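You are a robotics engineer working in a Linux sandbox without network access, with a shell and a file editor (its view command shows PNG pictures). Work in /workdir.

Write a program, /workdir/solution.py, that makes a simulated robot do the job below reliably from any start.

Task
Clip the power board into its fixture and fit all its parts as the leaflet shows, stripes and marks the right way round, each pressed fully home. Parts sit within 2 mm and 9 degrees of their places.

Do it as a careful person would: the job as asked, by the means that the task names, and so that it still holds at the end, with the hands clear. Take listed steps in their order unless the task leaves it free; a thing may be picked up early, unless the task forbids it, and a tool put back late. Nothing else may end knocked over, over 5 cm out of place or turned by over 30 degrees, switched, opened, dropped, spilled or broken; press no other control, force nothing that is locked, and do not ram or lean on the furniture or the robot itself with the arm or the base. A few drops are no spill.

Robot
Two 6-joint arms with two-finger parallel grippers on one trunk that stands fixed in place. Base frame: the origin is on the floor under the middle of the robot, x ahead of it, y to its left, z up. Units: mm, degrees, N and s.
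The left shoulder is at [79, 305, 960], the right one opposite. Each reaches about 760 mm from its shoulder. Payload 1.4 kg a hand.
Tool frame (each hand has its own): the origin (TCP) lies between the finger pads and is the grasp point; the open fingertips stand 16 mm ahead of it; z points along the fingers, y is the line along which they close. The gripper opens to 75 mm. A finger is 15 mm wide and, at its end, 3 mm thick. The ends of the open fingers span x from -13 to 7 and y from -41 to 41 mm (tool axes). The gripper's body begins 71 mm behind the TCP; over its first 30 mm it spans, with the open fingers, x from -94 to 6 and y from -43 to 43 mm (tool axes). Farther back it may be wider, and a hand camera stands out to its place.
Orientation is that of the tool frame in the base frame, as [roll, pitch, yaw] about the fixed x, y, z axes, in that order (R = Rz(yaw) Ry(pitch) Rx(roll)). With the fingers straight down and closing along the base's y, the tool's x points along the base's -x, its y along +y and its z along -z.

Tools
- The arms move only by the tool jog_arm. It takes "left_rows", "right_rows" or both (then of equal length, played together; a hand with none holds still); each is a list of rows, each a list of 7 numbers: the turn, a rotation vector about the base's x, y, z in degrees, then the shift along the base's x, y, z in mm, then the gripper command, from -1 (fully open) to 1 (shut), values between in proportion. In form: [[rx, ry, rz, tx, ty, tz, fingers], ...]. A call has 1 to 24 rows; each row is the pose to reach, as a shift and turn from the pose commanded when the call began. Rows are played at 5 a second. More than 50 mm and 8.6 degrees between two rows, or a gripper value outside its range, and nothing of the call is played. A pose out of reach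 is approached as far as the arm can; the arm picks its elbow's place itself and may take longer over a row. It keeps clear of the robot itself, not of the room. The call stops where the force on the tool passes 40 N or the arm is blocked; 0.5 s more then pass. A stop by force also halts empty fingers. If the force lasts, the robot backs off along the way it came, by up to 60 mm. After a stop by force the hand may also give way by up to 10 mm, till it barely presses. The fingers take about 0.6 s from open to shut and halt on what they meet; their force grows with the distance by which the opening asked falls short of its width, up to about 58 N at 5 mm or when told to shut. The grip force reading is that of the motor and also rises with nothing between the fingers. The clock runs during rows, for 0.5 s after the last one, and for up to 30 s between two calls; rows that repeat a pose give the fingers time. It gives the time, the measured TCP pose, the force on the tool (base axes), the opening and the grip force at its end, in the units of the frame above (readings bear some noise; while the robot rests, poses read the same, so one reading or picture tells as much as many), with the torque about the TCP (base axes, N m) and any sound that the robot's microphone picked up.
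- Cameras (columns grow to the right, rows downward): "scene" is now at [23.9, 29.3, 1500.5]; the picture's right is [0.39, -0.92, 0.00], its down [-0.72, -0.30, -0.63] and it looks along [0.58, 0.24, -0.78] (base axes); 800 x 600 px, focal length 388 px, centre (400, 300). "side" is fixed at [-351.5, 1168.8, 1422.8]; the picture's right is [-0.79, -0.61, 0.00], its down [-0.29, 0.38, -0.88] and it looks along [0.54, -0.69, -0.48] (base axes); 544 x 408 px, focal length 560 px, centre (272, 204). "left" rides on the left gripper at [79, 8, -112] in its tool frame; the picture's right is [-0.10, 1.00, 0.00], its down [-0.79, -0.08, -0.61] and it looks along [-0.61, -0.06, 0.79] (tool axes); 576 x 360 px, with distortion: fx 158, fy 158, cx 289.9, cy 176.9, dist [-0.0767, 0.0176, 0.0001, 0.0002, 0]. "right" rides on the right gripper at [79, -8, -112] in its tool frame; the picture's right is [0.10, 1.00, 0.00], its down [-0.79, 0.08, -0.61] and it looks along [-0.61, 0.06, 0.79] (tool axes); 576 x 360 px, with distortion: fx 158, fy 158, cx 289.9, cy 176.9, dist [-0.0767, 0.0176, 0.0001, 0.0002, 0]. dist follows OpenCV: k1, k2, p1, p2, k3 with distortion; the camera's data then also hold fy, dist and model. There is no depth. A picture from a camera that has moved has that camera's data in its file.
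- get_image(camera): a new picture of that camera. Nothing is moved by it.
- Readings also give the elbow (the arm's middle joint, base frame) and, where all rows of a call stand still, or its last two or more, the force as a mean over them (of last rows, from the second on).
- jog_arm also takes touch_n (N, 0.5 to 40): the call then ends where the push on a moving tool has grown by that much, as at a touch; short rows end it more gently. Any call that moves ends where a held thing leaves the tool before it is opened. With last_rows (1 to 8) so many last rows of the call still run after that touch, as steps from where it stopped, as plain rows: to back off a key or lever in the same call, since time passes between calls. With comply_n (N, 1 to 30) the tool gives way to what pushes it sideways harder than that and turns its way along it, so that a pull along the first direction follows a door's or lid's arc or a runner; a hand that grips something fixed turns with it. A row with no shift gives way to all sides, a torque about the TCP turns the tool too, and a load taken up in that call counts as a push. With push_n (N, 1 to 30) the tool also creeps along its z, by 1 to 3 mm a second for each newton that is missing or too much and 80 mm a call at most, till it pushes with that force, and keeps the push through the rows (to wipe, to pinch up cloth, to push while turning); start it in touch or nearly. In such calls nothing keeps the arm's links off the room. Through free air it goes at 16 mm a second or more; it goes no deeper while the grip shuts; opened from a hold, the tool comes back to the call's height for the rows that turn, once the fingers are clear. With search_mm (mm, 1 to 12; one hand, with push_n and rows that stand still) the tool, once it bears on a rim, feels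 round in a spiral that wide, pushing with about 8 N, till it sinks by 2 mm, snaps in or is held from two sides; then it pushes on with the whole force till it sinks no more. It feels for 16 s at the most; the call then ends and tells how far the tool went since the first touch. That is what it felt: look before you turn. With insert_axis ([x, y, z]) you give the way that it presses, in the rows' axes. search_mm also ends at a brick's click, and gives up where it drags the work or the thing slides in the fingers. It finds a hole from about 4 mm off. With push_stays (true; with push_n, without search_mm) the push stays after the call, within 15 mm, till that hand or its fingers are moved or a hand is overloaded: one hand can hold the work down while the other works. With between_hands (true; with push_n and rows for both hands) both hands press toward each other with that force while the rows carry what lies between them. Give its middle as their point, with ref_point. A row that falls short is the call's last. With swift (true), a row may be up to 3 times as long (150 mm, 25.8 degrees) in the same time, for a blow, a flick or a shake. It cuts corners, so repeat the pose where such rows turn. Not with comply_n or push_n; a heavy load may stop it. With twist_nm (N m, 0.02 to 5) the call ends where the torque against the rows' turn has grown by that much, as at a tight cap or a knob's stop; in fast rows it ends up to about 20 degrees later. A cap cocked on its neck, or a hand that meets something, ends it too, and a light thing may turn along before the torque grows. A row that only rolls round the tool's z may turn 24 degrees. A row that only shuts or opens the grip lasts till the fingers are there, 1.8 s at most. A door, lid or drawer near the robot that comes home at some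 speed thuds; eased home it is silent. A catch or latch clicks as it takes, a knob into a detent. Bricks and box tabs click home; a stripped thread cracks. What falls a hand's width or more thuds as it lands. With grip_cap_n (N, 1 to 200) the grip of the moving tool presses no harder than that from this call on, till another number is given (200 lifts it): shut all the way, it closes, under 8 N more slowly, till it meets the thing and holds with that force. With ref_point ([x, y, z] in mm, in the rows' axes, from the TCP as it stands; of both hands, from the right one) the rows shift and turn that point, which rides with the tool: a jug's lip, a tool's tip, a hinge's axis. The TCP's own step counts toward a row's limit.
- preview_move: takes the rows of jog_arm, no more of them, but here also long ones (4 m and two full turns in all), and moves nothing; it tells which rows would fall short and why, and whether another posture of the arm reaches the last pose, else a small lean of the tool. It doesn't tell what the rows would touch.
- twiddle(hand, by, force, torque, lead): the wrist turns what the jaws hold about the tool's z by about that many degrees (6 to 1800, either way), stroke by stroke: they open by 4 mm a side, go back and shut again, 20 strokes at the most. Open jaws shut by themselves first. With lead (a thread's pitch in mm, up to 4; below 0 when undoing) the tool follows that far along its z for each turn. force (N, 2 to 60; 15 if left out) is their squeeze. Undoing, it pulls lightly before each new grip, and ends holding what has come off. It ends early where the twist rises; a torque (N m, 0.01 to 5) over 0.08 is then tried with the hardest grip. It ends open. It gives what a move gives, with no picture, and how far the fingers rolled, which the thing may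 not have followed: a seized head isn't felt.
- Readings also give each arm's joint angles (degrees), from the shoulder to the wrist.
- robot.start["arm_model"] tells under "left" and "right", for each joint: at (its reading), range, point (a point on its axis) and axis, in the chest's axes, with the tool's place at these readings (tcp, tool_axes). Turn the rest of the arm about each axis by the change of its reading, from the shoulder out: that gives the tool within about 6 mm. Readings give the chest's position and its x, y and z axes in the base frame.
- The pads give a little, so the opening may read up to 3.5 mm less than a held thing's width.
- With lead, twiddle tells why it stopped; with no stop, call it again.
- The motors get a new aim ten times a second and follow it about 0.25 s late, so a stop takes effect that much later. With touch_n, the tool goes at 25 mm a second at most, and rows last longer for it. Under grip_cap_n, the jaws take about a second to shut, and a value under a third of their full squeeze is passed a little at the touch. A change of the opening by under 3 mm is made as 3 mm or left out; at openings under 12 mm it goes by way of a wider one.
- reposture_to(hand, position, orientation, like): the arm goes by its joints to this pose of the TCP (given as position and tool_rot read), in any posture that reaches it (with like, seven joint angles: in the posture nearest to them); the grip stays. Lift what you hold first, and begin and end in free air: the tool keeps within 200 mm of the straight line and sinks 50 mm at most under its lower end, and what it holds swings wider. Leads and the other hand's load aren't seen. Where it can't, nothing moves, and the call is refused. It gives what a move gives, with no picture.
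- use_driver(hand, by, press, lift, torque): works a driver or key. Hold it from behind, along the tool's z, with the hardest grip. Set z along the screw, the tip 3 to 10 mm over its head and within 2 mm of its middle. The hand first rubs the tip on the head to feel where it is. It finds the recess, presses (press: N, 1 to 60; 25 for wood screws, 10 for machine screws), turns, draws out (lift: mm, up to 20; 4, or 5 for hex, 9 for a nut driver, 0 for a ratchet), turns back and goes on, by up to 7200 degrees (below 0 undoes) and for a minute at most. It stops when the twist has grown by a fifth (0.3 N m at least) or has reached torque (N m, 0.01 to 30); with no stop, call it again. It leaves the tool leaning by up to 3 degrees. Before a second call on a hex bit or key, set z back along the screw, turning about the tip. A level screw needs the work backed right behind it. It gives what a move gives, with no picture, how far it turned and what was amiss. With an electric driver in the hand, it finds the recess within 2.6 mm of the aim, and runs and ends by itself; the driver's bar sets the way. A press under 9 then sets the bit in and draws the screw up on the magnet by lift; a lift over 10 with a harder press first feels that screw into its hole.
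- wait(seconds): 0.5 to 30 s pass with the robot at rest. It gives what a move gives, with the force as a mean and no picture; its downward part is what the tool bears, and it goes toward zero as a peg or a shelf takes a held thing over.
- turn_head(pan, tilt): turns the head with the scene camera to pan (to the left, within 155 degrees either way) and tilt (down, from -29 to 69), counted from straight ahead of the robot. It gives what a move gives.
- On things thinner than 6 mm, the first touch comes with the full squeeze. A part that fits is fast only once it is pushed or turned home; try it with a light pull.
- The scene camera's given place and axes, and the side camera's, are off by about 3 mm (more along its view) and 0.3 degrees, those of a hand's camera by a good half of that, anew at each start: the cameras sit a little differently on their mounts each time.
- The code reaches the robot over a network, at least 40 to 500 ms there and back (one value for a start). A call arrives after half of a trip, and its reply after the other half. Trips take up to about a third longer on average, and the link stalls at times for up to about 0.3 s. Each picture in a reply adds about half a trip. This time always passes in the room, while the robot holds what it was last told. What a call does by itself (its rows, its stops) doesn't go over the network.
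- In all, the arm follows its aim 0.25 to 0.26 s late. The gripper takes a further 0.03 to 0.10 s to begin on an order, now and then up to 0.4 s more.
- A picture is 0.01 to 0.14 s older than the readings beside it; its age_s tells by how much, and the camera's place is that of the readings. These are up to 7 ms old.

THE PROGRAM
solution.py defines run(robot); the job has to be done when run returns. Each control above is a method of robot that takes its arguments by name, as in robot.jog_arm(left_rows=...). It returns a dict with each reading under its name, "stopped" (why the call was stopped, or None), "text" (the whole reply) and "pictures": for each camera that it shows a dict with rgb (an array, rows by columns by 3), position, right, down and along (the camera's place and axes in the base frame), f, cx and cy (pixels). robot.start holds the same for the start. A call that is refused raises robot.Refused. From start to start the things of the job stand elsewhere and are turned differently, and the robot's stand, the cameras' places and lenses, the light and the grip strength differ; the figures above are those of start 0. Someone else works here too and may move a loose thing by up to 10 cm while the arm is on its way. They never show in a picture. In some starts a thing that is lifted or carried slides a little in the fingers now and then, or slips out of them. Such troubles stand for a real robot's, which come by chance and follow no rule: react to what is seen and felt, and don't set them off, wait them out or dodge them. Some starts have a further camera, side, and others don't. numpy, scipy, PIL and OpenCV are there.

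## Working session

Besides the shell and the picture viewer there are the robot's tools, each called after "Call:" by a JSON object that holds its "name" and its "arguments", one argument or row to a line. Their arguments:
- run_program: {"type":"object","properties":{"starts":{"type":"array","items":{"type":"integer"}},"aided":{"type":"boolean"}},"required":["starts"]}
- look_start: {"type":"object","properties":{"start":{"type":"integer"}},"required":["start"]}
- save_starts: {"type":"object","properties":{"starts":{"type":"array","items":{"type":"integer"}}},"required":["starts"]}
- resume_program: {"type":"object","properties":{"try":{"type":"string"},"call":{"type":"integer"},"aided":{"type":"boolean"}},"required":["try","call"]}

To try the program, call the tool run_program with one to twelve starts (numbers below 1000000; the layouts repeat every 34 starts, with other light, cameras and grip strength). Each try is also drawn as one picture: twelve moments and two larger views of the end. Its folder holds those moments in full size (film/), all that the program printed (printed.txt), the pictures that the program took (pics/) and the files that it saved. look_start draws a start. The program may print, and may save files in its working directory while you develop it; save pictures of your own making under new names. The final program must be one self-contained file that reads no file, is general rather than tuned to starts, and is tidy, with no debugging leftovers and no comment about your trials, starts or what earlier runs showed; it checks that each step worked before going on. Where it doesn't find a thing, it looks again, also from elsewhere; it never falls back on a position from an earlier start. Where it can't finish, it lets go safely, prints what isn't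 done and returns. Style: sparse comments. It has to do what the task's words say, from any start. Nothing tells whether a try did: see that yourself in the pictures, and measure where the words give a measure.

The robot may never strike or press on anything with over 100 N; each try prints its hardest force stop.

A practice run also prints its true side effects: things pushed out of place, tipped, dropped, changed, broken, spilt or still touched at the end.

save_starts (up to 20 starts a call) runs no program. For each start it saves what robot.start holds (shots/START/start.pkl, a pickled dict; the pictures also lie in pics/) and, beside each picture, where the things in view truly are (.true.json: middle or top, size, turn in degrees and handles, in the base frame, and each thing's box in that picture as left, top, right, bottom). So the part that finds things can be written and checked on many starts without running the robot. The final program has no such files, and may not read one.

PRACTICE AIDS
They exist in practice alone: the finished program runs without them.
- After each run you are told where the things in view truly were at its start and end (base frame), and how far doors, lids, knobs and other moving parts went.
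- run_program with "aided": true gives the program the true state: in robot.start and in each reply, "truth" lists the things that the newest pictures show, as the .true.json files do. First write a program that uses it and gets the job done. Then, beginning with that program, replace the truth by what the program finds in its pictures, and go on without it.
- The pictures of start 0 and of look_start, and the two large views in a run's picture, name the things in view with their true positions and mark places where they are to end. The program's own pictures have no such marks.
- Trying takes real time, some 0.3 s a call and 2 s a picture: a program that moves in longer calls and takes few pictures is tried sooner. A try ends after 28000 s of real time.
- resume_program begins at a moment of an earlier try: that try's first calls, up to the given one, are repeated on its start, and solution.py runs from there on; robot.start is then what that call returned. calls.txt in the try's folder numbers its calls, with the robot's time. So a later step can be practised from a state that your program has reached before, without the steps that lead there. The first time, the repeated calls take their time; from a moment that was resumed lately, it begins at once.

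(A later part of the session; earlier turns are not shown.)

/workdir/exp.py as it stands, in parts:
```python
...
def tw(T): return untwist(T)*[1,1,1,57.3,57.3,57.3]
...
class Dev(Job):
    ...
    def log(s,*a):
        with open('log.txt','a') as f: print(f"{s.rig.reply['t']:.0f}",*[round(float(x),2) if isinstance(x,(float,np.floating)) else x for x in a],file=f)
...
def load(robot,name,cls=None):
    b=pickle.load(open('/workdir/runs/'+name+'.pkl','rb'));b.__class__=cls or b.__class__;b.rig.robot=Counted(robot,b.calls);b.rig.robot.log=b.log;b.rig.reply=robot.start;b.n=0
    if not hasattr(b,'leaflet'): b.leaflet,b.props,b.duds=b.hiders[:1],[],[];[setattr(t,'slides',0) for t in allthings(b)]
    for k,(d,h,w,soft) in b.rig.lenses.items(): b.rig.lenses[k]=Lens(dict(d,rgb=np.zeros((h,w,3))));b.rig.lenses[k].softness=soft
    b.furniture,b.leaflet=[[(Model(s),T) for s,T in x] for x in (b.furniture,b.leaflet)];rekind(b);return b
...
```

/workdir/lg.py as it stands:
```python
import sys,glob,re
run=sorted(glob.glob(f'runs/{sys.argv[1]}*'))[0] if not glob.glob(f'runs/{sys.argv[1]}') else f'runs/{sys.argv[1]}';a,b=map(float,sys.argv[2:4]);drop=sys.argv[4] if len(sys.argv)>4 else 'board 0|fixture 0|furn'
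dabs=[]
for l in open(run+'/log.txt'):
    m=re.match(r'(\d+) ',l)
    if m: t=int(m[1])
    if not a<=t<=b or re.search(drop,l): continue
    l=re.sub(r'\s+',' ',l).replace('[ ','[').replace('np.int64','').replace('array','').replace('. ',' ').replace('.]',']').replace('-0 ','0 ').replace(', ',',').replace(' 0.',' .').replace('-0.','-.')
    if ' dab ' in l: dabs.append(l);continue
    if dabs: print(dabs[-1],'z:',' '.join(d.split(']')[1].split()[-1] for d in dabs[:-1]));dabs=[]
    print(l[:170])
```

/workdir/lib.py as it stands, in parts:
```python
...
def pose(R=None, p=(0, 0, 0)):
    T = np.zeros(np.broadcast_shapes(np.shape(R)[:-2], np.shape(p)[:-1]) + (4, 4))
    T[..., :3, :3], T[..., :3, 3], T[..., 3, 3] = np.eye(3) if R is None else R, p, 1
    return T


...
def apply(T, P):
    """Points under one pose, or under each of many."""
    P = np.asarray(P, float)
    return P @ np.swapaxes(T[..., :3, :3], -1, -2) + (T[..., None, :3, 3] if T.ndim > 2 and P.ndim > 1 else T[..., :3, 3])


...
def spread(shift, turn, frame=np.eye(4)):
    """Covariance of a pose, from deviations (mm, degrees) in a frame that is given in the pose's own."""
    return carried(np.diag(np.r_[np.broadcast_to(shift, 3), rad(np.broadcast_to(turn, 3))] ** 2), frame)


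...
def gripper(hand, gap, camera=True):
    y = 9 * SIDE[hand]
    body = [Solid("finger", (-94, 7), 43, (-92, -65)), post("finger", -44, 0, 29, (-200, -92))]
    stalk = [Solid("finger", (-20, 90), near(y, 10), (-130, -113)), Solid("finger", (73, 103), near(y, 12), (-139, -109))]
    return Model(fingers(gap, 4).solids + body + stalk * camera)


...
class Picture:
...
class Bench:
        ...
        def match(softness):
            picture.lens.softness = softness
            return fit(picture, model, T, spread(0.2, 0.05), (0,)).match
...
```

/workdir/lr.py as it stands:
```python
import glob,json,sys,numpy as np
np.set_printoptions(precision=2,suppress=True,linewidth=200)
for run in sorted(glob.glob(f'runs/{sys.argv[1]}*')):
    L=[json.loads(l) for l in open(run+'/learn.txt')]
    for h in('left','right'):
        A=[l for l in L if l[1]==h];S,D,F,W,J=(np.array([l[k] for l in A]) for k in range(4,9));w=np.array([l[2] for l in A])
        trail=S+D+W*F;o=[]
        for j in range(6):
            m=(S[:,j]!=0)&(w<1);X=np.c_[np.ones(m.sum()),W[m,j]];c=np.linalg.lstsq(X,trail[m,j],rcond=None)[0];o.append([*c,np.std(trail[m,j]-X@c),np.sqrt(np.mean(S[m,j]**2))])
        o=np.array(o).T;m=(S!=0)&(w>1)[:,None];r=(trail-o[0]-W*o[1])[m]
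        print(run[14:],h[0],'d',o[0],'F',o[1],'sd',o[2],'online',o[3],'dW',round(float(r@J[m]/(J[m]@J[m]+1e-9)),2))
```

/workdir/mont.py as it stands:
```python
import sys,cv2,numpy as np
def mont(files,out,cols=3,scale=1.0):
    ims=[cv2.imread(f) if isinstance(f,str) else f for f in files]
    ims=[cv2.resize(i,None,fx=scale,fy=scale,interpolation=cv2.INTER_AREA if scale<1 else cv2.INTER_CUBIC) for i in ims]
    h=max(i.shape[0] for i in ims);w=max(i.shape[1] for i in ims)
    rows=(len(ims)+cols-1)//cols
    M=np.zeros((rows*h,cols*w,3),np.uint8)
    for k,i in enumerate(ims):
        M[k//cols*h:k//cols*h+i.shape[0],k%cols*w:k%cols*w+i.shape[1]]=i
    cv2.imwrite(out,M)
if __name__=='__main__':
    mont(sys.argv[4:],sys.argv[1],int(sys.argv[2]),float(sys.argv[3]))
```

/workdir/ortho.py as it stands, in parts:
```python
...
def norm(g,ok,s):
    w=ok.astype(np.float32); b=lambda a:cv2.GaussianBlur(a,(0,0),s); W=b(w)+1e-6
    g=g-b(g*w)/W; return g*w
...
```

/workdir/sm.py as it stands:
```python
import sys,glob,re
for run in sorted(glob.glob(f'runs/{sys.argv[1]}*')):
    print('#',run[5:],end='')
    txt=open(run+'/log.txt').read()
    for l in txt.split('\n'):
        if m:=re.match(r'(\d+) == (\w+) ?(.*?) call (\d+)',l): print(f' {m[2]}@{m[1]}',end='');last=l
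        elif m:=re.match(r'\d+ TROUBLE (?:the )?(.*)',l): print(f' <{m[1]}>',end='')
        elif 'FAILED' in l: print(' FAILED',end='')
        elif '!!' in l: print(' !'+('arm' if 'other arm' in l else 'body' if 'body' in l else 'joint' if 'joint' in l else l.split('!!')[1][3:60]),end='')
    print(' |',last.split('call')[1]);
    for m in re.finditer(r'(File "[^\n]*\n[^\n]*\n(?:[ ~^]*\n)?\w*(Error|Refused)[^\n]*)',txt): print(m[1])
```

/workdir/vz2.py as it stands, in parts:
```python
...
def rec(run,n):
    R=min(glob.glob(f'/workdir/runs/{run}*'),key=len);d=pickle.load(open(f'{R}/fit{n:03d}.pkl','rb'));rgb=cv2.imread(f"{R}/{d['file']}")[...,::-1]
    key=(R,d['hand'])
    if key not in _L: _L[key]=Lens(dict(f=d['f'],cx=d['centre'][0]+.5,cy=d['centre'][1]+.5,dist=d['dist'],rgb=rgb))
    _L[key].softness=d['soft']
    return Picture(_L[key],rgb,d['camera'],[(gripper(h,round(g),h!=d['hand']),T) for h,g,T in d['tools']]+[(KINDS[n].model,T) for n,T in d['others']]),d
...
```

```bash
cd /workdir && python sm.py 040 | cut -c1-900; python sm.py 041 | cut -c1-700; for d in runs/040*; do grep '==' $d/log.txt | tail -1; done; ls -ld --time-style=full-iso runs/040* runs/041* | awk '{print $7,$9}'; df -h /workdir | tail -1
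```

```text
# 040_start0 0@0 1@90 2@248 <no hand can get at the board> 3@343 4@361 5@376 6@394 7@427 8@624 9@730 !heard: snap'] 10@820 11@916 12@1066 !stopped in row 8 (right hand): the arm was blocked; the c !stopped in row 11 (right hand): the arm was blocked; the  !right hand out of reach, approached as far as the arm can 13@1291 <left hand doesn't get to where it should> <relay doesn't go in> 14@1536 15@1637 !heard: snap'] 16@1749 !heard: snap'] 17@1873 <left hand doesn't get to where it should> <left hand doesn't get to where it should> 18@2039 <regulator is not where it was> !heard: snap', 'stopped in row 8 (right hand): the arm was !right hand out of reach, approached as far as the arm can 19@2219 !arm <large capacitor doesn't go in> <large capacitor doesn't go in> <large capacitor doesn't go in> <large capacitor doesn't go in> !arm <right arm has no clear way> <left hand doesn't get to where
# 040_start10 0@0 1@79 <right hand doesn't get to where it should> 2@246 <left hand doesn't get to where it should> <left hand doesn't get to where it should> <left hand doesn't get to where it should> <left hand doesn't get to where it should> <left hand doesn't get to where it should> <right hand doesn't get to where it should> <right hand doesn't get to where it should> FAILED |  114 cpu 64 MB 204
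# 040_start13 0@0 1@99 2@208 <no hand can get at the board> <no hand can get at the board> <no hand can get at the board> <no hand can get at the board> <no hand can get at the board> <no hand can get at the board> <no hand can get at the board> FAILED |  92 cpu 56 MB 215
# 040_start17 0@0 1@77 2@96 <left hand doesn't get to where it should> 3@170 4@188 5@203 6@245 7@261 8@387 !stopped in row 11 (left hand): the arm was blocked; the c <header doesn't sit right> <right hand doesn't get to where it should> <header is not where it was> 9@786 !arm !heard: snap'] 10@901 11@1022 <small capacitor has to be gripped anew> !stopped in row 12 (left hand): the arm was blocked; the c 12@1262 !stopped in row 3 (left hand): the held thing left the too <small capacitor doesn't sit right> <right hand doesn't get to where it should> !stopped in row 8 (left hand): the force on the tool passe 13@1700 14@1798 <right hand doesn't get to where it should> 15@1961 <right arm has no clear way> !heard: snap'] 16@2102 !heard: snap'] 17@2228 18@2317 !heard: snap'] !stopped in row 12 (left hand): the arm was blocked; the c !left hand out of reach, approached as far as the arm can: 19@
# 040_start22 0@0 1@119 <fuse is not where it was> 2@416 3@465 4@480 5@496 6@512 7@538 8@652 !stopped in row 10 (left hand): the arm was blocked; the c <header doesn't sit right> 9@870 <right arm has no clear way> !heard: snap'] 10@991 11@1059 <right hand doesn't get to where it should> <small capacitor doesn't go in> !stopped in row 10 (right hand): the force on the tool pas 12@1415 13@1575 14@1708 !stopped in row 11 (right hand): the arm was blocked; the  15@1790 <left hand doesn't get to where it should> !heard: snap'] 16@1930 !heard: snap'] 17@2090 <left hand doesn't get to where it should> 18@2207 <right arm has no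 clear way> !stopped in row 10 (left hand): the arm was blocked; the c !stopped in row 9 (left hand): the force on the tool passe <regulator doesn't sit right> <regulator doesn't sit right> <right hand doesn't get to where it should> <regulator doesn't go in> !arm <right a
# 040_start24 0@0 1@109 2@262 <left hand doesn't get to where it should> 3@315 4@331 5@352 <right hand doesn't get to where it should> 6@387 7@406 8@529 <header doesn't go in> <header doesn't go in> <right hand doesn't get to where it should> <header doesn't go in> <header doesn't go in> 9@1161 <fuse is not where it was> <right hand doesn't get to where it should> <fuse is not where it was> <right hand doesn't get to where it should> <fuse is not where it was> !arm <fuse is not where it was> <left hand doesn't get to where it should> FAILED 10@6686 <left hand doesn't get to where it should> <left hand doesn't get to where it should> <choke doesn't go in> <choke doesn't go in> <choke doesn't go in> <choke doesn't go in> <left hand doesn't get to where it should> FAILED 11@7311 <small capacitor doesn't go in> !stopped in row 12 (left hand): the arm was blocked; the c 12@7646 !stopped in ro
# 040_start25 0@0 1@85 !stopped in row 4 (left hand): the held thing left the too <left hand lost its hold> <fuse is not where it was> 2@276 3@328 <right hand doesn't get to where it should> 4@361 5@385 6@408 7@423 8@854 !stopped in row 9 (left hand): the arm was blocked; the co 9@967 !arm <left arm has no clear way> <left arm has no clear way> <left arm has no clear way> <left arm has no clear way> <left arm has no clear way> <right hand doesn't get to where it should> !heard: snap'] 10@1180 11@1247 12@1441 !stopped in row 9 (left hand): the arm was blocked; the co !stopped in row 9 (left hand): the arm was blocked; the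 co 13@1549 <right hand doesn't get to where it should> 14@1774 15@1870 !heard: snap'] 16@1975 !heard: snap'] 17@2085 <right hand doesn't get to where it should> !stopped in row 9 (right hand): the arm was blocked; the c !stopped in row 9 (right hand): the arm was blocked
# 040_start3 0@0 1@86 <small capacitor is not where it was> 2@244 3@282 4@298 5@314 6@332 7@354 8@484 !stopped in row 10 (left hand): the arm was blocked; the c <header doesn't sit right> 9@710 !heard: snap'] 10@803 <there is no good grasp on the choke> <there is no good grasp on the choke> <there is no good grasp on the choke> <there is no good grasp on the choke> <there is no good grasp on the choke> <there is no good grasp on the choke> 11@1130 <small capacitor doesn't go in> 12@1366 13@1511 14@1613 !stopped in row 10 (right hand): the arm was blocked; the  15@1691 !heard: snap'] 16@1805 <right hand doesn't get to where it should> !heard: snap'] !stopped in row 12 (right hand): the arm was blocked; the  17@1925 <left hand doesn't get to where it should> <left hand doesn't get to where it should> <left hand doesn't get to where it should> <right hand doesn't get to where it should> <ri
# 040_start7 0@0 1@75 2@163 <left hand doesn't get to where it should> <left hand doesn't get to where it should> <left hand doesn't get to where it should> <left hand doesn't get to where it should> <left hand doesn't get to where it should> <left hand doesn't get to where it should> <left hand doesn't get to where it should> FAILED |  70 cpu 46 MB 201
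# 040_start9 0@0 <right camera can't make out the fixture> <right camera can't make out the fixture> <right camera can't make out the fixture> <right camera can't make out the fixture> <right camera can't make out the fixture> <right camera can't make out the fixture> <right camera can't make out the fixture> FAILED |  0 cpu 0 MB 131
# 041_start10 0@0 1@78 2@193 3@254 4@270 5@288 6@325 7@339 19@450 <large capacitor is not where it was> !stopped in row 3 (right hand): the arm was blocked; the c !heard: snap'] 20@830 !stopped in row 3 (left hand): the arm was blocked; the co !stopped in row 3 (left hand): the arm was blocked; the co <large capacitor doesn't go in> !arm <right arm has no clear way> !arm FAILED |  392 cpu 209 MB 237
# 041_start13 0@0 1@101 2@183 <no hand can get at the board> !arm <no hand can get at the board> <no hand can get at the board> <no hand can get at the board> <no hand can get at the board> <no hand can get at the board> <no hand can get at the board> FAILED |  76 cpu 57 MB 212
# 041_start17 0@0 1@77 2@82 3@130 4@146 5@160 6@197 7@212 19@327 !heard: snap'] 20@465 <large capacitor doesn't go in> !arm <left arm has no clear way> !arm <right arm has no clear way> !arm <right arm has no clear way> !arm <right arm has no clear way> <right hand doesn't get to where it should> !heard: snap'] 21@1073 end@1080 |  550 cpu 204 MB 246
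# 041_start7 0@0 1@75 2@158 <left hand doesn't get to where it should> 3@231 4@247 5@266 6@305 7@322 19@439 !heard: snap'] 20@570 <large capacitor doesn't go in> !heard: snap'] 21@914 end@921 |  488 cpu 177 MB 268
# 041_start9 0@0 1@74 2@84 3@131 4@145 5@165 !left hand out of reach, approached as far as the arm can: 6@183 7@206 19@370 !heard: snap'] 20@621 !stopped in row 3 (left hand): the arm was blocked; the co !stopped in row 3 (left hand): the arm was blocked; the co !stopped in row 3 (left hand): the arm was blocked; the co !stopped in row 3 (left hand): the force on the tool passe <large capacitor doesn't go in> !heard: snap'] 21@981 end@992 |  467 cpu 196 MB 297
4174 == end call 1972 cpu 533 MB 425
246 == 2 lay the board in call 114 cpu 64 MB 204
208 == 2 lay the board in call 92 cpu 56 MB 215
4414 == end call 2108 cpu 585 MB 398
4597 == end call 2097 cpu 598 MB 384
7899 == 13 fit the relay call 2414 cpu 3053 MB 258
2534 == end call 1214 cpu 534 MB 391
3128 == 20 fit the large capacitor call 1591 cpu 432 MB 327
163 == 2 lay the board in call 70 cpu 46 MB 201
0 == 0 find the things call 0 cpu 0 MB 131
04:49:32.224304294 runs/040_start0
02:06:31.911946832 runs/040_start10
02:01:49.339936504 runs/040_start13
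06:00:16.324459413 runs/040_start17
04:59:16.260325640 runs/040_start22
05:43:34.756422806 runs/040_start24
03:25:17.692119555 runs/040_start25
04:26:10.344253057 runs/040_start3
02:05:51.715945363 runs/040_start7
02:07:02.147947937 runs/040_start9
06:45:51.616559386 runs/041_start10
06:14:00.784489546 runs/041_start13
06:41:47.868550477 runs/041_start17
06:35:58.616537712 runs/041_start7
06:38:57.540544251 runs/041_start9
/dev/vda        252G  6.2G   75G   8% /
```

```bash
cd /workdir && for s in 7 9; do grep -E 'TRUE|press|snap|sits|TROUBLE' runs/041_start$s/log.txt | sed 's/  */ /g' | cut -c1-130 | head -48; done
```

```text
180 TROUBLE the left hand doesn't get to where it should
558 TRUE dab (0, 4) [517.0, 28.0, 776.0] [753.0, 800.0] -95.0 3 [ 1.1 1.7 6.8 -0.4 -0.2 -0.1]
561 TRUE dab (0, 0) [517.0, 28.0, 775.0] [752.0, 799.0] -95.0 3 [ 0.7 1.3 4.7 -0.2 -0.2 -0. ]
563 press 8 [-0.7 0.2 9.6] [-30.1 37.1 5.7]
564 press 16 [-1.4 -0.1 16.4] [-29.7 36.3 3.7]
564 !! ['heard: snap']
566 press 0 [ 1.5 -1.9 0.9] [-31.4 36.4 1.1]
566 TRUE pressed [517.0, 28.0, 770.0] [747.0, 794.0] -94.0 3 [ 0.6 1.4 1.1 -0.2 -0.5 0.7]
570 sits True [-0. -1.5 -0.1 -3.6 -0.7 1.1] (230, 87)
697 TRUE dab (0, 4) [519.0, 64.0, 775.0] [752.0, 798.0] -124.0 0 [-0.8 1.6 4.8 -0.2 0.4 0.3]
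700 TRUE dab (0, 0) [518.0, 64.0, 775.0] [752.0, 798.0] -124.0 0 [ 0.1 1.4 3.7 -0. 0.3 0.3]
702 press 8 [-1. -0.1 7.1] [-68.2 37.9 5.7]
703 press 16 [-2. -0.9 15.8] [-68. 36.8 6.4]
705 press 0 [ 1.1 1.4 -0.7] [-69.7 35.2 3.9]
705 TRUE pressed [519.0, 63.0, 775.0] [752.0, 798.0] -124.0 0 [-1.7 0.2 3.9 -0.4 0.8 0.5]
708 TRUE dab (0, 0) [519.0, 64.0, 775.0] [752.0, 798.0] -124.0 1 [-0.7 1.8 3.5 0.1 0.6 0.3]
710 press 8 [ 0.7 -0.2 10.2] [-69.1 38.8 6.1]
711 press 16 [-0.2 -3.1 18.6] [-69.1 38.1 6.7]
712 press 22 [-0.4 -1.6 25. ] [-68.4 36.9 5.6]
714 press 27 [ 1. 0. 27.] [-68. 35.6 1. ]
715 press 31 [ 1.1 0.1 28.4] [-68. 35.7 1.3]
718 press 0 [-3.2 -1.6 1.4] [-69.7 36.7 3.3]
718 TRUE pressed [520.0, 64.0, 775.0] [752.0, 798.0] -125.0 1 [-1.7 1.7 3.3 -0.2 0.7 0.3]
721 TRUE dab (1, 0) [519.0, 64.0, 775.0] [752.0, 798.0] -124.0 1 [-0.8 1.8 3.2 0.1 0.7 0.3]
722 press 8 [-0.7 0. 7.6] [-68.9 38.6 5.2]
724 press 16 [-0.1 -0.6 18.5] [-69.3 38.4 6.9]
726 press 0 [-0.9 -0.6 2.6] [-70.8 35.6 3.3]
726 TRUE pressed [519.0, 64.0, 775.0] [752.0, 798.0] -124.0 1 [-2.8 0.6 3.3 -0.2 1.6 0.6]
728 TRUE dab (-1, 0) [519.0, 64.0, 775.0] [752.0, 798.0] -125.0 1 [0.7 3. 3.5 0.2 0.5 0. ]
730 press 8 [ 1.4 0.3 12.5] [-67.7 39.3 4.9]
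732 press 16 [-0.7 -0.9 17. ] [-67.9 38.7 6.5]
733 press 22 [-2.3 -1.6 23.9] [-67.8 36.9 5.3]
735 press 27 [-0.2 -0.6 26.2] [-67.4 35.9 1. ]
736 press 31 [-0.8 -0.6 29.9] [-67.7 36.1 1.6]
739 press 0 [-1.9 -1.1 -1.1] [-68.5 37.3 3.9]
739 TRUE pressed [519.0, 64.0, 775.0] [752.0, 798.0] -125.0 1 [-0.5 2.3 3.9 0.1 0.9 -0. ]
742 TRUE dab (0, 1) [519.0, 62.0, 775.0] [752.0, 798.0] -125.0 1 [ 1.5 2.2 4.9 0.3 -0. 0. ]
743 press 8 [ 0.6 -1.2 9.6] [-66.5 38.4 5.5]
745 press 16 [-1.2 -0.2 17.5] [-67. 37.4 6.6]
747 press 0 [-1.2 -1.3 0.8] [-66.1 37.4 4.2]
747 TRUE pressed [519.0, 62.0, 775.0] [752.0, 798.0] -125.0 1 [1.9 2.4 4.2 0.2 0.1 0.1]
749 TRUE dab (0, -1) [519.0, 63.0, 775.0] [752.0, 798.0] -125.0 1 [ 1.3 2.1 3.4 0.2 0.3 -0.4]
751 press 8 [ 0.6 -2.4 12.3] [-67.3 38.8 5.8]
753 press 16 [ 1.7 -0.5 19.2] [-67.3 37.9 6.7]
754 press 22 [ 1. 0.7 25. ] [-66.4 36.3 4.8]
755 press 27 [ 0.3 -0.7 26.7] [-66.2 35.5 0.8]
756 press 31 [ 1.6 2.1 28.1] [-66.1 35.7 1. ]
759 press 0 [-1.4 -0.9 1.1] [-67.2 37.6 4.4]
600 TRUE dab (0, 4) [516.0, 108.0, 775.0] [752.0, 798.0] -81.0 1 [-0.1 5. 5.9 0.3 0.1 0.2]
603 TRUE dab (0, 0) [516.0, 108.0, 775.0] [752.0, 798.0] -82.0 1 [-0.1 5.1 4.5 1.1 0.1 -0.5]
605 press 8 [ 0.4 1.6 10.1] [-35. 40.9 6.2]
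606 press 16 [-0.1 0. 14.9] [-36.1 40.2 5.6]
608 press 0 [ 0.1 0.6 -1.4] [-31.9 41. 6.3]
608 TRUE pressed [516.0, 108.0, 775.0] [752.0, 798.0] -82.0 1 [ 0.1 6. 6.3 1.5 0.2 -0.6]
611 TRUE dab (0, 0) [514.0, 108.0, 775.0] [752.0, 798.0] -82.0 3 [-1. 4.2 5.4 1.2 0.4 -0.8]
613 press 8 [ 1.3 -0.2 8.1] [-36. 38.2 5.6]
614 press 16 [ 1.7 2.3 13.1] [-36.3 37. 4.7]
614 !! ['heard: snap']
616 press 22 [ 0.1 4. 18.8] [-37. 36. -0.8]
618 press 0 [-2.2 -1.2 0. ] [-31.1 38.4 0.5]
618 TRUE pressed [514.0, 107.0, 770.0] [746.0, 793.0] -82.0 3 [ 0.9 3.4 0.5 0.8 0.5 -1.6]
621 sits True [ 0.5 -0.2 0.4 -1.1 -0.6 0.4] (220, 69)
808 TRUE dab (0, 4) [522.0, 144.0, 775.0] [752.0, 798.0] -86.0 1 [ 0.5 4.3 3.2 0.2 -0.4 -0.3]
810 TRUE dab (0, 0) [518.0, 143.0, 775.0] [752.0, 798.0] -86.0 1 [ 0.6 0.9 2.6 0.4 -0.3 -0. ]
812 press 8 [ 0.1 -0.4 8.6] [-66.3 37.1 4.7]
814 press 16 [-1.7 0.9 16.5] [-66.1 35.6 3.7]
816 press 0 [-1.5 0.6 -0.1] [-67.8 36.1 2.3]
816 TRUE pressed [519.0, 144.0, 775.0] [752.0, 798.0] -85.0 1 [ 0.2 1.1 2.3 0.5 -0.2 0.1]
819 TRUE dab (0, 0) [516.0, 144.0, 775.0] [752.0, 798.0] -86.0 1 [-0.9 -0.9 2.7 0.2 -0. -0.1]
820 press 8 [-1.1 -0.1 8.4] [-67.5 35. 4.6]
822 press 16 [-0.5 0.7 16.4] [-67.5 35.1 5. ]
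823 press 22 [-1.1 0.9 23. ] [-68.6 32.6 1.5]
825 press 27 [-0.2 0.9 26.4] [-68.5 32.7 0.2]
829 press 0 [0. 0.5 0.1] [-69.1 34.4 3.1]
829 TRUE pressed [517.0, 144.0, 775.0] [752.0, 798.0] -86.0 2 [-1.1 -0.6 3.1 -0.9 0.5 -0.2]
832 TRUE dab (1, 0) [516.0, 143.0, 775.0] [752.0, 798.0] -86.0 2 [ 0.3 -2.2 2.6 -1. 0.7 -0.1]
834 press 8 [-3.3 1.4 15.1] [-67. 33.2 3.1]
836 press 16 [-4.5 2. 22.6] [-66.7 34. 3.9]
837 press 0 [ 1.2 -0.1 1.4] [-67.9 33.1 3.1]
837 TRUE pressed [516.0, 143.0, 775.0] [751.0, 798.0] -86.0 3 [ 0.1 -1.9 3.1 -1.5 1.1 -0.2]
840 TRUE dab (-1, 0) [513.0, 143.0, 774.0] [750.0, 798.0] -86.0 6 [-0.3 -4.9 0.8 -1.9 0.4 -1. ]
842 press 8 [-3.3 1.9 13.8] [-67.9 31.3 -0.7]
844 press 16 [-0.6 0.4 17. ] [-67.7 30.5 -0.6]
845 press 22 [-1.5 -0.1 23.4] [-68.8 28.2 -6.1]
846 press 27 [-2.3 0.3 29.7] [-68.3 29.2 -4.8]
851 press 0 [0. 0.1 1.4] [-68.1 30.4 -1.7]
851 TRUE pressed [513.0, 143.0, 771.0] [746.0, 795.0] -86.0 6 [-0.1 -4.6 -1.7 -2.4 0.7 -1.1]
854 TRUE dab (0, 1) [513.0, 143.0, 771.0] [746.0, 795.0] -86.0 6 [-1.3 -4.5 -2.5 -1.9 0.5 -1. ]
856 press 8 [-5.3 0.7 17.9] [-68.2 31.4 -1.3]
857 press 16 [-9.7 2.3 27.7] [-69.4 29.9 -6. ]
859 press 0 [-5.5 -0.2 7.2] [-70.3 31.4 -1.8]
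859 TRUE pressed [513.0, 143.0, 770.0] [746.0, 795.0] -86.0 6 [-2.3 -3.6 -1.8 -2.1 0.9 -0.7]
862 TRUE dab (0, -1) [513.0, 143.0, 770.0] [746.0, 795.0] -86.0 5 [-2. -4.1 -2.7 -1.6 0.6 -0.5]
864 press 8 [-5.9 2.5 14.9] [-68.3 31.9 -1.2]
865 press 16 [-7.1 2. 25.8] [-68.6 30.2 -5.6]
867 press 22 [-4.4 0.8 26.4] [-68.6 29.2 -5.9]
```

```bash
cd /workdir && cat vz2.py; ls runs/041_start7/pics | tail -5; tail -5 runs/041_start7/calls.txt | cut -c1-200; cat runs/041_start7/pics/$(ls runs/041_start7/pics | grep json | tail -1) | head -c 600; grep -n "def fit" -A48 src/c_vision.py
```

```text
from exp import *
from mont import mont
import glob
_L={}
def rec(run,n):
    R=min(glob.glob(f'/workdir/runs/{run}*'),key=len);d=pickle.load(open(f'{R}/fit{n:03d}.pkl','rb'));rgb=cv2.imread(f"{R}/{d['file']}")[...,::-1]
    key=(R,d['hand'])
    if key not in _L: _L[key]=Lens(dict(f=d['f'],cx=d['centre'][0]+.5,cy=d['centre'][1]+.5,dist=d['dist'],rgb=rgb))
    _L[key].softness=d['soft']
    return Picture(_L[key],rgb,d['camera'],[(gripper(h,round(g),h!=d['hand']),T) for h,g,T in d['tools']]+[(KINDS[n].model,T) for n,T in d['others']]),d
def crop(P,c,r=45,size=240,gam=.65):
    u,v=P.project(np.array(c,float));u=int(u);v=int(v)
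    i=np.pad(P.rgb,((r,r),(r,r),(0,0)))[v:v+2*r,u:u+2*r]
    return cv2.resize((255*(i[::-1,::-1,::-1]/255)**gam).astype(np.uint8),(size,size),interpolation=cv2.INTER_CUBIC)
class Dummy:
    start={'t':0};Refused=Exception
def offline(name,cls=None):
    b=load(Dummy(),name,cls);b.log=print;return b
def multi(model,T,Ps,cov=None,n=3):
    for it in range(n):
        c=spread(4,8,pose(None,model.middle)) if cov is None or it else cov
        for P in Ps:
            e=fit(P,model,T,c+spread(.5,.3),(1.5,.8,0,0) if not it else (.7,0,0))
            if e.match>.3: T,c=e.T,e.cov
    return T
def shows(model,T,Ps,size=200,cov=None):
    es=[fit(P,model,T,cov if cov is not None else spread(1,1),(0,0)) for P in Ps];print([round(float(e.match),2) for e in es])
    return [show(e.last,size) for e in es if e.last]
528_right.png
532_right.json
532_right.png
535_right.json
535_right.png
484 912.6 s jog_arm
485 914.3 s jog_arm
486 914.5 s get_image
487 920.4 s jog_arm
488 921.3 s jog_arm
{"position": [382.7, 64.0, 865.0], "right": [-0.05, 0.9969, -0.0608], "down": [0.1733, 0.0686, 0.9825], "along": [0.9836, 0.0385, -0.1762], "f": 158.0, "cx": 289.9, "cy": 176.9, "fy": 158.0, "dist": [-0.0767, 0.0176, 0.0001, 0.0002, 0], "model": "radial", "age_s": 0.089}287:def fit(picture, model, T, cov, scales=(1.5, 0.7, 0, 0), start=None):
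288-    """The pose of a model that best explains a picture, given a pose T that is known with covariance cov."""
289-    information, prior = np.linalg.inv(cov), inv(picture.camera) @ T
290-    result = Estimate(T if start is None else start, cov)
291-    for scale in scales:
292-        comparison = Comparison(picture, model, result.T, scale, 1 if scale > 1 else 2)
293-        if comparison.count < 12:
294-            return Estimate(T, cov)
295-        found, H = comparison.refine(prior, information)
296-        result = Estimate(picture.camera @ found, np.linalg.inv(H + information))
297-    return Estimate(result.T, result.cov, *comparison.verdict(), comparison)
298-
299-
300-def squash(img):
301-    return img / np.sqrt((img * img).sum(2, keepdims=True) + 150)
302-
303-
304-def shades(rgb):
305-    """Two channels of hue, which light and shadow leave alone, and a weak one of brightness."""
306-    r, g, b = np.moveaxis(np.asarray(rgb, np.float32), -1, 0)
307-    total = np.maximum(r + g + b, 0) + 45
308-    return np.stack([230 * (r - g) / total, 135 * (r + g - 2 * b) / total, 32 * np.log(total)], -1)
309-
310-
311-def correlate(img, template):
312-    return cv2.matchTemplate(img, template.astype(np.float32), cv2.TM_CCORR)
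313-
314-
315-class Search:
316-    """Tries many poses of a thing around one place in a picture."""
317-
318-    def __init__(self, picture, place, size, reach, normal=UP):
319-        self.picture, self.lens, self.normal = picture, picture.lens, normal
320-        centre = apply(inv(picture.camera), place)
321-        self.box = u0, v0, u1, v1 = self.lens.window(pose(None, centre), Solid("black", *[size + reach] * 2, min(size / 3, 15)), 6)
322-        self.usable = min(u1 - u0, v1 - v0) > 16
323-        if not self.usable:
324-            return
325-        per_mm = self.lens.f / centre[2]
326-        self.scale = np.clip(min(0.05 * size, 4) * per_mm, 0.4, 4)
327-        self.reach = int(reach * per_mm) + 1
328-        self.seen = seen = picture.rgb[v0:v1, u0:u1].astype(np.float32)
329-        free = ~grow(nearest(picture, self.box) < centre[2] + size / 2, 1)
330-        self.ground = np.median(seen[free] if free.any() else seen.reshape(-1, 3), 0)
331-        self.light = np.clip(self.ground.sum() / 280, 0.6, 1.2)
332-        free = free.astype(np.float32)[..., None]
333-        self.wide = 2.2 + 2 * self.scale
334-        self.pad = int(size * per_mm)
335-        self.target = np.pad(squash(band(shades(seen), free, self.scale, self.wide)) * free, [[self.pad], [self.pad], [0]])
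```

```bash
cd /workdir && cat > t70.py <<'E'
from vz2 import *
import re
run=sys.argv[1];R=glob.glob(f'runs/{run}')[0]
times=[float(l.split()[1]) for l in open(R+'/calls.txt') if 'get_image' in l]
pics=sorted([p for p in glob.glob(R+'/pics/*.png') if '/000_' not in p],key=lambda p:int(p.split('/')[-1].split('_')[0]))
assert len(times)==len(pics),(len(times),len(pics))
def cam(p):
    d=json.load(open(p[:-4]+'.json'));return pose(Rotation.from_matrix(np.stack([d['right'],d['down'],d['along']],1)).as_matrix(),d['position'])
lastb=lastp=None;used=-1;n=0
for l in open(R+'/log.txt'):
    if m:=re.match(r'(\d+)\s+see (\d+) (\w) (\w+)',l):
        if m[4]=='board': lastb=int(m[2]);tb=int(m[1]);ref=None
        else: lastp=int(m[2])
    if m:=re.match(r'(\d+)\s+TRUE (dab \(.*?\)|pressed) (\[.*?\]) \[.*?\] (\S+) (\d+) \[(.*)\]',l):
        t=int(m[1]);k=min((i for i in range(len(times)) if i>used),key=lambda i:abs(times[i]-t-.3));used=k
        P,d=rec(run,lastb)
        if ref is None:
            kb=[i for i in range(k) if (cv2.imread(pics[i])[...,::-1].shape==P.rgb.shape and abs(times[i]-tb)<4 and (cv2.imread(pics[i])[...,::-1]==P.rgb).all())][-1] 
            ref=cam(pics[kb]);print('--')
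        tool=[T for h,g,T in d['tools'] if h==d['hand']][0];gap=[g for h,g,T in d['tools'] if h==d['hand']][0]
        part=min((T for nme,T in d['others'] if nme=='large capacitor'),key=lambda T:norm(T[:3,3]-tool[:3,3]))
        M=d['camera']@inv(ref)@cam(pics[k])@inv(d['camera'])
        Q=Picture(P.lens,cv2.imread(pics[k])[...,::-1],M@d['camera'],[(gripper(d['hand'],round(gap),False),M@tool)]+[(KINDS[nme].model,M@T if T is part else T) for nme,T in d['others']])
        t0=time.process_time();e=fit(Q,BOARD.model,d['T'],spread(3,1),(1.5,.7,0,0));t1=time.process_time()-t0
        slot=min(SLOTS,key=lambda s:norm(apply(inv(d['T']),part[:3,3])[:2]-s.place))
        print(t,m[2][:12].ljust(12),m[3],'kin',np.array(m[6].split(),float)[:3],'cam',np.array2string(tw(inv(e.T@slot.seat)@M@part),precision=1),round(e.match,2),round(t1,2))
        n+=1
        if n>=int(sys.argv[2]): break
E
python t70.py 041_start7 26 | sed 's/\.0,/,/g; s/  */ /g'; python t70.py 041_start9 20 | sed 's/\.0,/,/g; s/  */ /g'
```

```text
--
558 dab (0, 4) [517, 28, 776.0] kin [1.1 1.7 6.8] cam [ 0.8 1.5 7. -0.4 -0.2 -0.1] 0.8 0.77
561 dab (0, 0) [517, 28, 775.0] kin [0.7 1.3 4.7] cam [ 0.9 1.5 5.9 -0.1 -0.4 0.1] 0.79 0.74
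566 pressed [517, 28, 770.0] kin [0.6 1.4 1.1] cam [ 0.4 1.5 0.8 -0.2 -0.6 0.9] 0.79 0.83
--
697 dab (0, 4) [519, 64, 775.0] kin [-0.8 1.6 4.8] cam [ 0.5 3.6 5.9 -0. 0.6 -0.1] 0.56 0.4
700 dab (0, 0) [518, 64, 775.0] kin [0.1 1.4 3.7] cam [ 0.4 3.4 5.8 0.2 0.6 -0.1] 0.46 0.42
705 pressed [519, 63, 775.0] kin [-1.7 0.2 3.9] cam [ 0.4 3.6 5.5 -0.2 1. -0.2] 0.7 0.44
708 dab (0, 0) [519, 64, 775.0] kin [-0.7 1.8 3.5] cam [ 0.5 3.6 5.6 0.5 0.8 -0. ] 0.68 0.44
718 pressed [520, 64, 775.0] kin [-1.7 1.7 3.3] cam [ 0.5 3.6 5.5 0.1 1. -0.3] 0.68 0.39
721 dab (1, 0) [519, 64, 775.0] kin [-0.8 1.8 3.2] cam [ 0.5 3.6 5.5 0.5 0.9 -0.3] 0.68 0.38
726 pressed [519, 64, 775.0] kin [-2.8 0.6 3.3] cam [ 0.6 3.7 5.5 0. 1.8 -0.2] 0.67 0.41
728 dab (-1, 0) [519, 64, 775.0] kin [0.7 3. 3.5] cam [ 0.4 3.6 5.5 0.5 0.7 -0.3] 0.68 0.45
739 pressed [519, 64, 775.0] kin [-0.5 2.3 3.9] cam [ 1.5 4.6 8.5 1.5 1.4 -0.6] 0.44 0.45
742 dab (0, 1) [519, 62, 775.0] kin [1.5 2.2 4.9] cam [ 1.8 3.6 5.7 0.5 0.1 -0.3] 0.71 0.43
747 pressed [519, 62, 775.0] kin [1.9 2.4 4.2] cam [ 1.9 3.6 5.9 0.5 0.5 -0.4] 0.45 0.43
749 dab (0, -1) [519, 63, 775.0] kin [1.3 2.1 3.4] cam [ 2. 3.7 5.5 0.5 0.4 -0.9] 0.7 0.43
759 pressed [519, 63, 775.0] kin [0.8 2.6 4.4] cam [ 2. 3.8 5.5 -0.1 1. -1.1] 0.69 0.44
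762 dab (1, 1) [518, 62, 775.0] kin [1.4 1.6 3.8] cam [ 1.8 2.7 5.4 0.3 0.3 -0.6] 0.7 0.44
767 pressed [519, 63, 776.0] kin [0.2 2.1 4.4] cam [ 1.5 3.7 6.5 0.5 0.5 -0.7] 0.68 0.42
770 dab (-1, -1) [517, 66, 775.0] kin [-1.7 0.3 3.9] cam [-0.9 0.8 5.7 0.7 0.6 -0.5] 0.69 0.41
780 pressed [519, 66, 775.0] kin [-3. 2.6 5. ] cam [-1.1 3.5 5.9 0.8 0.9 -0.6] 0.69 0.45
783 dab (1, -1) [516, 64, 775.0] kin [-1.1 -1.2 3. ] cam [ 0.5 0.9 5.5 0.4 0.8 -0.3] 0.68 0.45
788 pressed [517, 64, 775.0] kin [-1.7 -1.5 3.1] cam [ 0.4 1. 5.5 0.1 0.9 -0.7] 0.69 0.38
790 dab (-1, 1) [517, 65, 775.0] kin [-1.4 -0.1 3.9] cam [-0.2 1. 6.2 0.5 1. -0.3] 0.53 0.37
800 pressed [518, 66, 775.0] kin [-4.6 -0.2 5. ] cam [-1.2 2.4 5.7 0.1 1.3 -0.4] 0.68 0.38
--
903 dab (0, 4) [522, 67, 775.0] kin [-2.4 4.5 5.2] cam [-2.4 4.6 5.7 0.2 0.7 0. ] 0.81 0.69
906 dab (0, 0) [518, 66, 775.0] kin [-0.4 2. 5.4] cam [-0.8 1.7 5.5 0.8 -0.1 -0.1] 0.81 0.73
--
600 dab (0, 4) [516, 108, 775.0] kin [-0.1 5. 5.9] cam [ 0.4 4.7 5.4 0.3 -0. 0.2] 0.69 0.7
603 dab (0, 0) [516, 108, 775.0] kin [-0.1 5.1 4.5] cam [ 0.4 4.1 5. 1.2 -0.1 -0.6] 0.41 0.77
608 pressed [516, 108, 775.0] kin [0.1 6. 6.3] cam [ 0.4 4.1 5. 1.4 0.1 -0.7] 0.57 0.74
611 dab (0, 0) [514, 108, 775.0] kin [-1. 4.2 5.4] cam [-0.2 2.6 5.1 1.1 0.3 -0.9] 0.68 0.75
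618 pressed [514, 107, 770.0] kin [0.9 3.4 0.5] cam [ 0.6 2.7 -0. 0.8 0.3 -1.8] 0.68 0.78
--
808 dab (0, 4) [522, 144, 775.0] kin [0.5 4.3 3.2] cam [-0.1 4.7 4. 0.4 -0.3 -0.2] 0.79 0.6
810 dab (0, 0) [518, 143, 775.0] kin [0.6 0.9 2.6] cam [ 1. 0.5 3.9 0.7 -0.3 0. ] 0.79 0.56
816 pressed [519, 144, 775.0] kin [0.2 1.1 2.3] cam [-0.4 0.8 3.9 0.8 -0.1 0.4] 0.79 0.59
819 dab (0, 0) [516, 144, 775.0] kin [-0.9 -0.9 2.7] cam [-1.1 -1.9 4. 0.4 0. 0.1] 0.76 0.6
829 pressed [517, 144, 775.0] kin [-1.1 -0.6 3.1] cam [-0.5 -0.7 4.1 -0.6 0.5 -0. ] 0.78 0.64
832 dab (1, 0) [516, 143, 775.0] kin [ 0.3 -2.2 2.6] cam [ 0.3 -2.9 4. -0.7 0.7 0.3] 0.77 0.38
837 pressed [516, 143, 775.0] kin [ 0.1 -1.9 3.1] cam [ 0.4 -2.8 4.2 -1.2 1. 0.1] 0.78 0.33
840 dab (-1, 0) [513, 143, 774.0] kin [-0.3 -4.9 0.8] cam [-0.2 -5.4 3. -1.5 0.4 -0.6] 0.77 0.32
851 pressed [513, 143, 771.0] kin [-0.1 -4.6 -1.7] cam [-0.1 -5.5 -0.3 -2. 0.7 -0.8] 0.77 0.34
854 dab (0, 1) [513, 143, 771.0] kin [-1.3 -4.5 -2.5] cam [-0.1 -5.5 -0.4 -1.6 0.2 -0.7] 0.76 0.33
859 pressed [513, 143, 770.0] kin [-2.3 -3.6 -1.8] cam [-0. -5.5 -0.5 -1.8 0.8 -0.7] 0.76 0.32
862 dab (0, -1) [513, 143, 770.0] kin [-2. -4.1 -2.7] cam [ 0. -5.4 -0.6 -1.3 0.5 -0.3] 0.76 0.35
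871 pressed [513, 143, 770.0] kin [-0.9 -4.3 -2.1] cam [-0. -5.5 -0.6 -1.6 0.5 -0.4] 0.76 0.34
874 dab (1, 1) [513, 143, 770.0] kin [-0.4 -3.8 -2.1] cam [-0. -5.5 -0.6 -1.8 0.6 -0.5] 0.76 0.33
879 pressed [513, 143, 771.0] kin [-0.5 -4. -1.6] cam [ 0. -5.4 -0.3 -2.3 0.9 -0.6] 0.77 0.35
```

```bash
cd /workdir && grep -h -B3 -A1 "other arm" runs/041_start17/log.txt runs/041_start10/log.txt runs/041_start13/log.txt | cut -c1-220 | head -50; cat t64.py | head -40
```

```text
684   press 0 [-0.7 -1.1  3. ] [-69.7  36.5   3.9]
684   TRUE pressed [495.0, 19.0, 775.0] [752.0, 798.0] -81.0 2 [-1.7  1.5  3.9  0.1  0.1 -0.1]
686 TROUBLE the large capacitor doesn't go in
696   !! ['left hand out of reach, approached as far as the arm can: row 1 (row 1: the arm would meet the other arm; short by 19.0 mm and 0.0 degrees)']
698 TROUBLE the left arm has no clear way
--
818   see 160 l large cap 0.95 471 0.91 [1 0 2 1 0 0] |T -1 -1 1 y-1 t-0
818   gauged [ -9.8  -2.7  34.7 -16.8 130.5   8.3] moved [ 1.4  0.2  2.   0.1 -2.1  1.8]
818 plan large capacitor 0.12 inf None
818   !! ['right hand out of reach, approached as far as the arm can: row 6 (row 6: the arm would meet the other arm; short by 22.0 mm and 3.0 degrees)']
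823 TROUBLE the right arm has no clear way
823 plan large capacitor 0.12 inf None
823   !! ['right hand out of reach, approached as far as the arm can: row 1 (row 1: the arm would meet the other arm; short by 35.0 mm and 7.0 degrees)']
824 TROUBLE the right arm has no clear way
824 plan large capacitor 0.12 inf None
824   !! ['right hand out of reach, approached as far as the arm can: row 1 (row 1: the arm would meet the other arm; short by 39.0 mm and 8.0 degrees)']
826 TROUBLE the right arm has no clear way
--
1118   see 223 l large cap 0.17 -242 0.12 [0 0 0 0 0 0] |T 15 -24 -14 y6 t-40
1118   see 224 l large cap 0.18 -261 0.13 [0 0 0 0 0 0] |T 15 -24 -14 y6 t-40
1118   see 225 l large cap 0.26 -151 0.16 [0 0 0 0 0 0] |T 15 -24 -14 y6 t-40
1125   !! ['right hand out of reach, approached as far as the arm can: row 1 (row 1: the arm would meet the other arm; short by 9.0 mm and 3.0 degrees)']
1126 TROUBLE the right arm has no clear way
1126   !! ['left hand out of reach, approached as far as the arm can: row 1 (row 1: the arm would meet the other arm; short by 27.0 mm and 0.0 degrees)']
1140   weigh 12 [(11, -5, -249), (0, 0, -257), (9, -15, -254), (8, -20, -256)]
--
190   see 34 l board 0.86 2048 0.84 
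190 plan board inf None None
190 TROUBLE no hand can get at the board
190   !! ['left hand out of reach, approached as far as the arm can: row 8 (row 8: the arm would meet the other arm; short by 13.0 mm and 2.0 degrees)']
209   see 35 l board 0.79 1396 0.66 
from vz2 import *
import re
def dist(d):
    (a,ga,A),(b,gb,B)=d['tools'];o=[]
    for (h,T,g),(k,U,gg) in (((a,A,ga),(b,B,gb)),((b,B,gb),(a,A,ga))):
        bl=bulk(h,round(g));m=gripper(k,round(gg));body=Model([s for s in m.solids if s.centre[2]<-60])
        o.append([clearance(T[None],bl[bl[:,2]<-60],[(body,U)],200.)[0],clearance(T[None],bl[bl[:,2]>=-60],[(body,U)],200.)[0]])
    return np.min(o,0)
al=[]
for R in sorted(glob.glob('runs/04[01]*')):
    n=None
    for l in open(R+'/log.txt'):
        if m:=re.match(r'(\d+) +see (\d+)',l): t,n=int(m[1]),int(m[2])
        elif ('gauged' in l or 'seize' in l) and n: al.append(dist(pickle.load(open(f'{R}/fit{n:03d}.pkl','rb'))))
        elif 'other arm' in l and n and int(l.split()[0])-t<12:
            print(R[5:],t,re.search(r'row \d+',l)[0],l.split('short by')[1][:8],dist(pickle.load(open(f'{R}/fit{n:03d}.pkl','rb'))));n=None
print(np.sort(np.array(al),0)[[0,1,2,3,5,8,12,20,40,80]].T,len(al))
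```

```bash
cd /workdir && python lg.py 040_start3 803 850 | head -30; cat t62.py; python lr.py 041 | tail -12; sed -n 60,92p src/a_geometry.py; head -16 src/a_geometry.py
```

```text
803 see 149 l fuse .9 180 .96 [0 0 1 -3 0 0] |T 0 0 0 y-180 t-118 
803 sits True [0 -.1 .6 -3.4 -.3 .1] (178,178) 
803 == 10 fit the choke call 387 cpu 185 MB 264 
806 see 150 l choke .79 367 .84 [0 0 -2 0 -1 0] |T 0 0 1 y0 t0 
806 plan choke .37 left ((15),([1.9,0 ,24.5,180 ,0 ,-3.1])) 
813 see 151 l choke .29 -81 .68 [0 0 0 0 0 0] |T 0 0 1 y0 t0 
813 see 152 l choke .35 -68 .65 [0 0 0 0 0 0] |T 0 0 1 y0 t0 
815 see 153 l choke .55 156 .81 [-1 0 0 0 2 0] |T 0 1 1 y0 t2 
815 plan choke .38 left ((15),([3.3,0 ,24.9,178.4,0 ,-24.1])) 
818 see 154 l choke .39 15 .75 [0 0 0 0 0 0] |T 0 1 1 y0 t2 
818 see 155 l choke .58 10 .7 [0 0 0 0 0 0] |T 0 1 1 y0 t2 
823 see 156 l choke .79 351 .83 [1 0 -1 0 -3 0] |T 0 0 1 y0 t1 
823 plan choke .37 left ((15),([1.9,0 ,24.5,180 ,0 ,-3.1])) 
829 see 157 l choke .35 -56 .72 [0 0 0 0 0 0] |T 0 0 1 y0 t1 
829 see 158 l choke .4 -47 .7 [0 0 0 0 0 0] |T 0 0 1 y0 t1 
832 see 159 l choke .54 145 .81 [-1 0 0 0 2 0] |T 0 1 1 y0 t1 
832 plan choke .37 left ((15),([1.9,0 ,24.5,180 ,0 ,-3.1])) 
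835 see 160 l choke .34 -44 .73 [0 0 0 0 0 0] |T 0 1 1 y0 t1 
835 see 161 l choke .36 -42 .7 [0 0 0 0 0 0] |T 0 1 1 y0 t1 
840 see 162 l choke .79 307 .82 [1 0 0 1 -2 0] |T 0 0 0 y0 t1 
840 TROUBLE there is no good grasp on the choke 
845 see 163 l choke .54 140 .81 [-1 0 0 0 1 0] |T 1 1 1 y0 t1 
845 plan choke .37 left ((15),([1.9,0 ,24.5,180 ,0 ,-3.1])) 
848 see 164 l choke .39 -31 .76 [0 0 0 0 0 0] |T 1 1 1 y0 t1 
848 see 165 l choke .4 -38 .74 [0 0 0 0 0 0] |T 1 1 1 y0 t1 
from vz2 import *
b=offline('040_start13/state92');part=b.board;G=grasps(part.kind);print(len(G),b.fixture.T[:3,3],apply(part.T,(*HOLDER,4)))
for arm in b.arms.values():
    W=part.T@G.T;down=W[:,2,1:3]
    ok=(np.abs(down[:,0])<.45)&(down[:,1]<-.2)
    s=slack(arm.hand,arm.joints(W));s2=slack(arm.hand,arm.joints(shifted(W,25*UP)))+2
    k=np.flatnonzero(ok&(s>0));print(arm.hand,ok.sum(),len(k),s[ok].max(),arm.errors[:3])
    for i in k[np.argsort(down[k,1])][:6]:
        balls=bulk(arm.hand,G.width[i]+13,0)
        print(G.width[i],down[i]*10,round(s[i],1),round(s2[i],1),height(W[i][None],balls),[round(float(clearance(W[i][None],balls,[o])[0])) for o in b.obstacles(part)],clearance(W[i][None],balls,[(part.model,part.T)]))
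10 l d [ 0.02  0.03 -0.2   0.13 -0.    0.17] F [0.17 0.85 0.44 0.46 0.51 0.37] sd [0.17 0.41 0.66 0.5  0.29 0.3 ] online [0.17 0.41 0.63 0.51 0.32 0.31] dW 0.53
10 r d [-0.06  0.11 -0.26 -0.   -0.05 -0.07] F [0.22 0.83 0.49 0.34 0.46 0.45] sd [0.17 0.31 0.49 0.39 0.26 0.25] online [0.18 0.32 0.51 0.39 0.29 0.27] dW 0.0
13 l d [-0.04 -0.07 -0.15 -0.   -0.03  0.  ] F [0.15 0.98 0.37 0.36 0.49 0.44] sd [0.15 0.29 0.53 0.33 0.23 0.2 ] online [0.18 0.32 0.56 0.36 0.28 0.24] dW 0.0
13 r d [-0.01  0.04 -0.19  0.1  -0.   -0.06] F [0.18 0.87 0.54 0.46 0.41 0.36] sd [0.11 0.24 0.36 0.36 0.18 0.23] online [0.12 0.27 0.41 0.41 0.2  0.25] dW 0.0
17 l d [-0.01  0.1  -0.33  0.13 -0.07 -0.  ] F [0.27 0.83 0.53 0.37 0.46 0.46] sd [0.15 0.31 0.4  0.34 0.2  0.19] online [0.16 0.35 0.46 0.39 0.23 0.21] dW 0.35
17 r d [ 0.   -0.14 -0.14  0.03 -0.03  0.03] F [0.22 0.83 0.44 0.36 0.56 0.39] sd [0.19 0.35 0.41 0.37 0.24 0.22] online [0.19 0.33 0.44 0.37 0.26 0.23] dW 0.0
7 l d [ 0.01  0.02 -0.12  0.05 -0.07 -0.01] F [0.23 0.81 0.48 0.48 0.49 0.38] sd [0.11 0.26 0.36 0.39 0.25 0.19] online [0.12 0.27 0.37 0.44 0.27 0.2 ] dW 0.57
7 r d [-0.01 -0.16  0.09 -0.24 -0.04  0.04] F [0.27 0.85 0.52 0.32 0.48 0.34] sd [0.14 0.23 0.32 0.3  0.21 0.18] online [0.14 0.26 0.33 0.31 0.22 0.19] dW 0.0
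9 l d [ 0.05 -0.04 -0.06 -0.13 -0.09 -0.02] F [0.23 0.79 0.6  0.42 0.49 0.39] sd [0.39 0.36 0.54 0.45 0.26 0.32] online [0.36 0.4  0.59 0.48 0.27 0.33] dW 0.84
9 r d [-0.01  0.09 -0.16  0.01 -0.04 -0.12] F [0.29 0.81 0.44 0.32 0.48 0.33] sd [0.23 0.38 0.57 0.43 0.29 0.24] online [0.24 0.4  0.6  0.43 0.3  0.26] dW 0.0
def rotvec(R):
    return cv2.Rodrigues(np.ascontiguousarray(R, float))[0].ravel()


def rotation(v):
    return cv2.Rodrigues(np.ascontiguousarray(v, float))[0]


def twist(v):
    return pose(rotation(v[3:]), v[:3])


def untwist(T):
    return np.r_[T[:3, 3], Rotation.from_matrix(T[:3, :3]).as_rotvec()]


def skew(p):
    return np.array([[0, -p[2], p[1]], [p[2], 0, -p[0]], [-p[1], p[0], 0]])


def adjoint(T):
    R = T[:3, :3]
    return np.block([[R, skew(T[:3, 3]) @ R], [np.zeros((3, 3)), R]])


def carried(cov, frame):
    return adjoint(frame) @ cov @ adjoint(frame).T


def spread(shift, turn, frame=np.eye(4)):
    """Covariance of a pose, from deviations (mm, degrees) in a frame that is given in the pose's own."""
    return carried(np.diag(np.r_[np.broadcast_to(shift, 3), rad(np.broadcast_to(turn, 3))] ** 2), frame)

"""Clips the power board into its fixture and fits its parts as the leaflet shows."""
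import itertools
import math
from dataclasses import dataclass, field, replace
from functools import cached_property, lru_cache, partial

import cv2
import numpy as np
from scipy.linalg import block_diag
from scipy.spatial import ConvexHull
from scipy.spatial.transform import Rotation

cv2.setNumThreads(1)

TABLE = 740.0
SIDE = {"left": 1, "right": -1}
```

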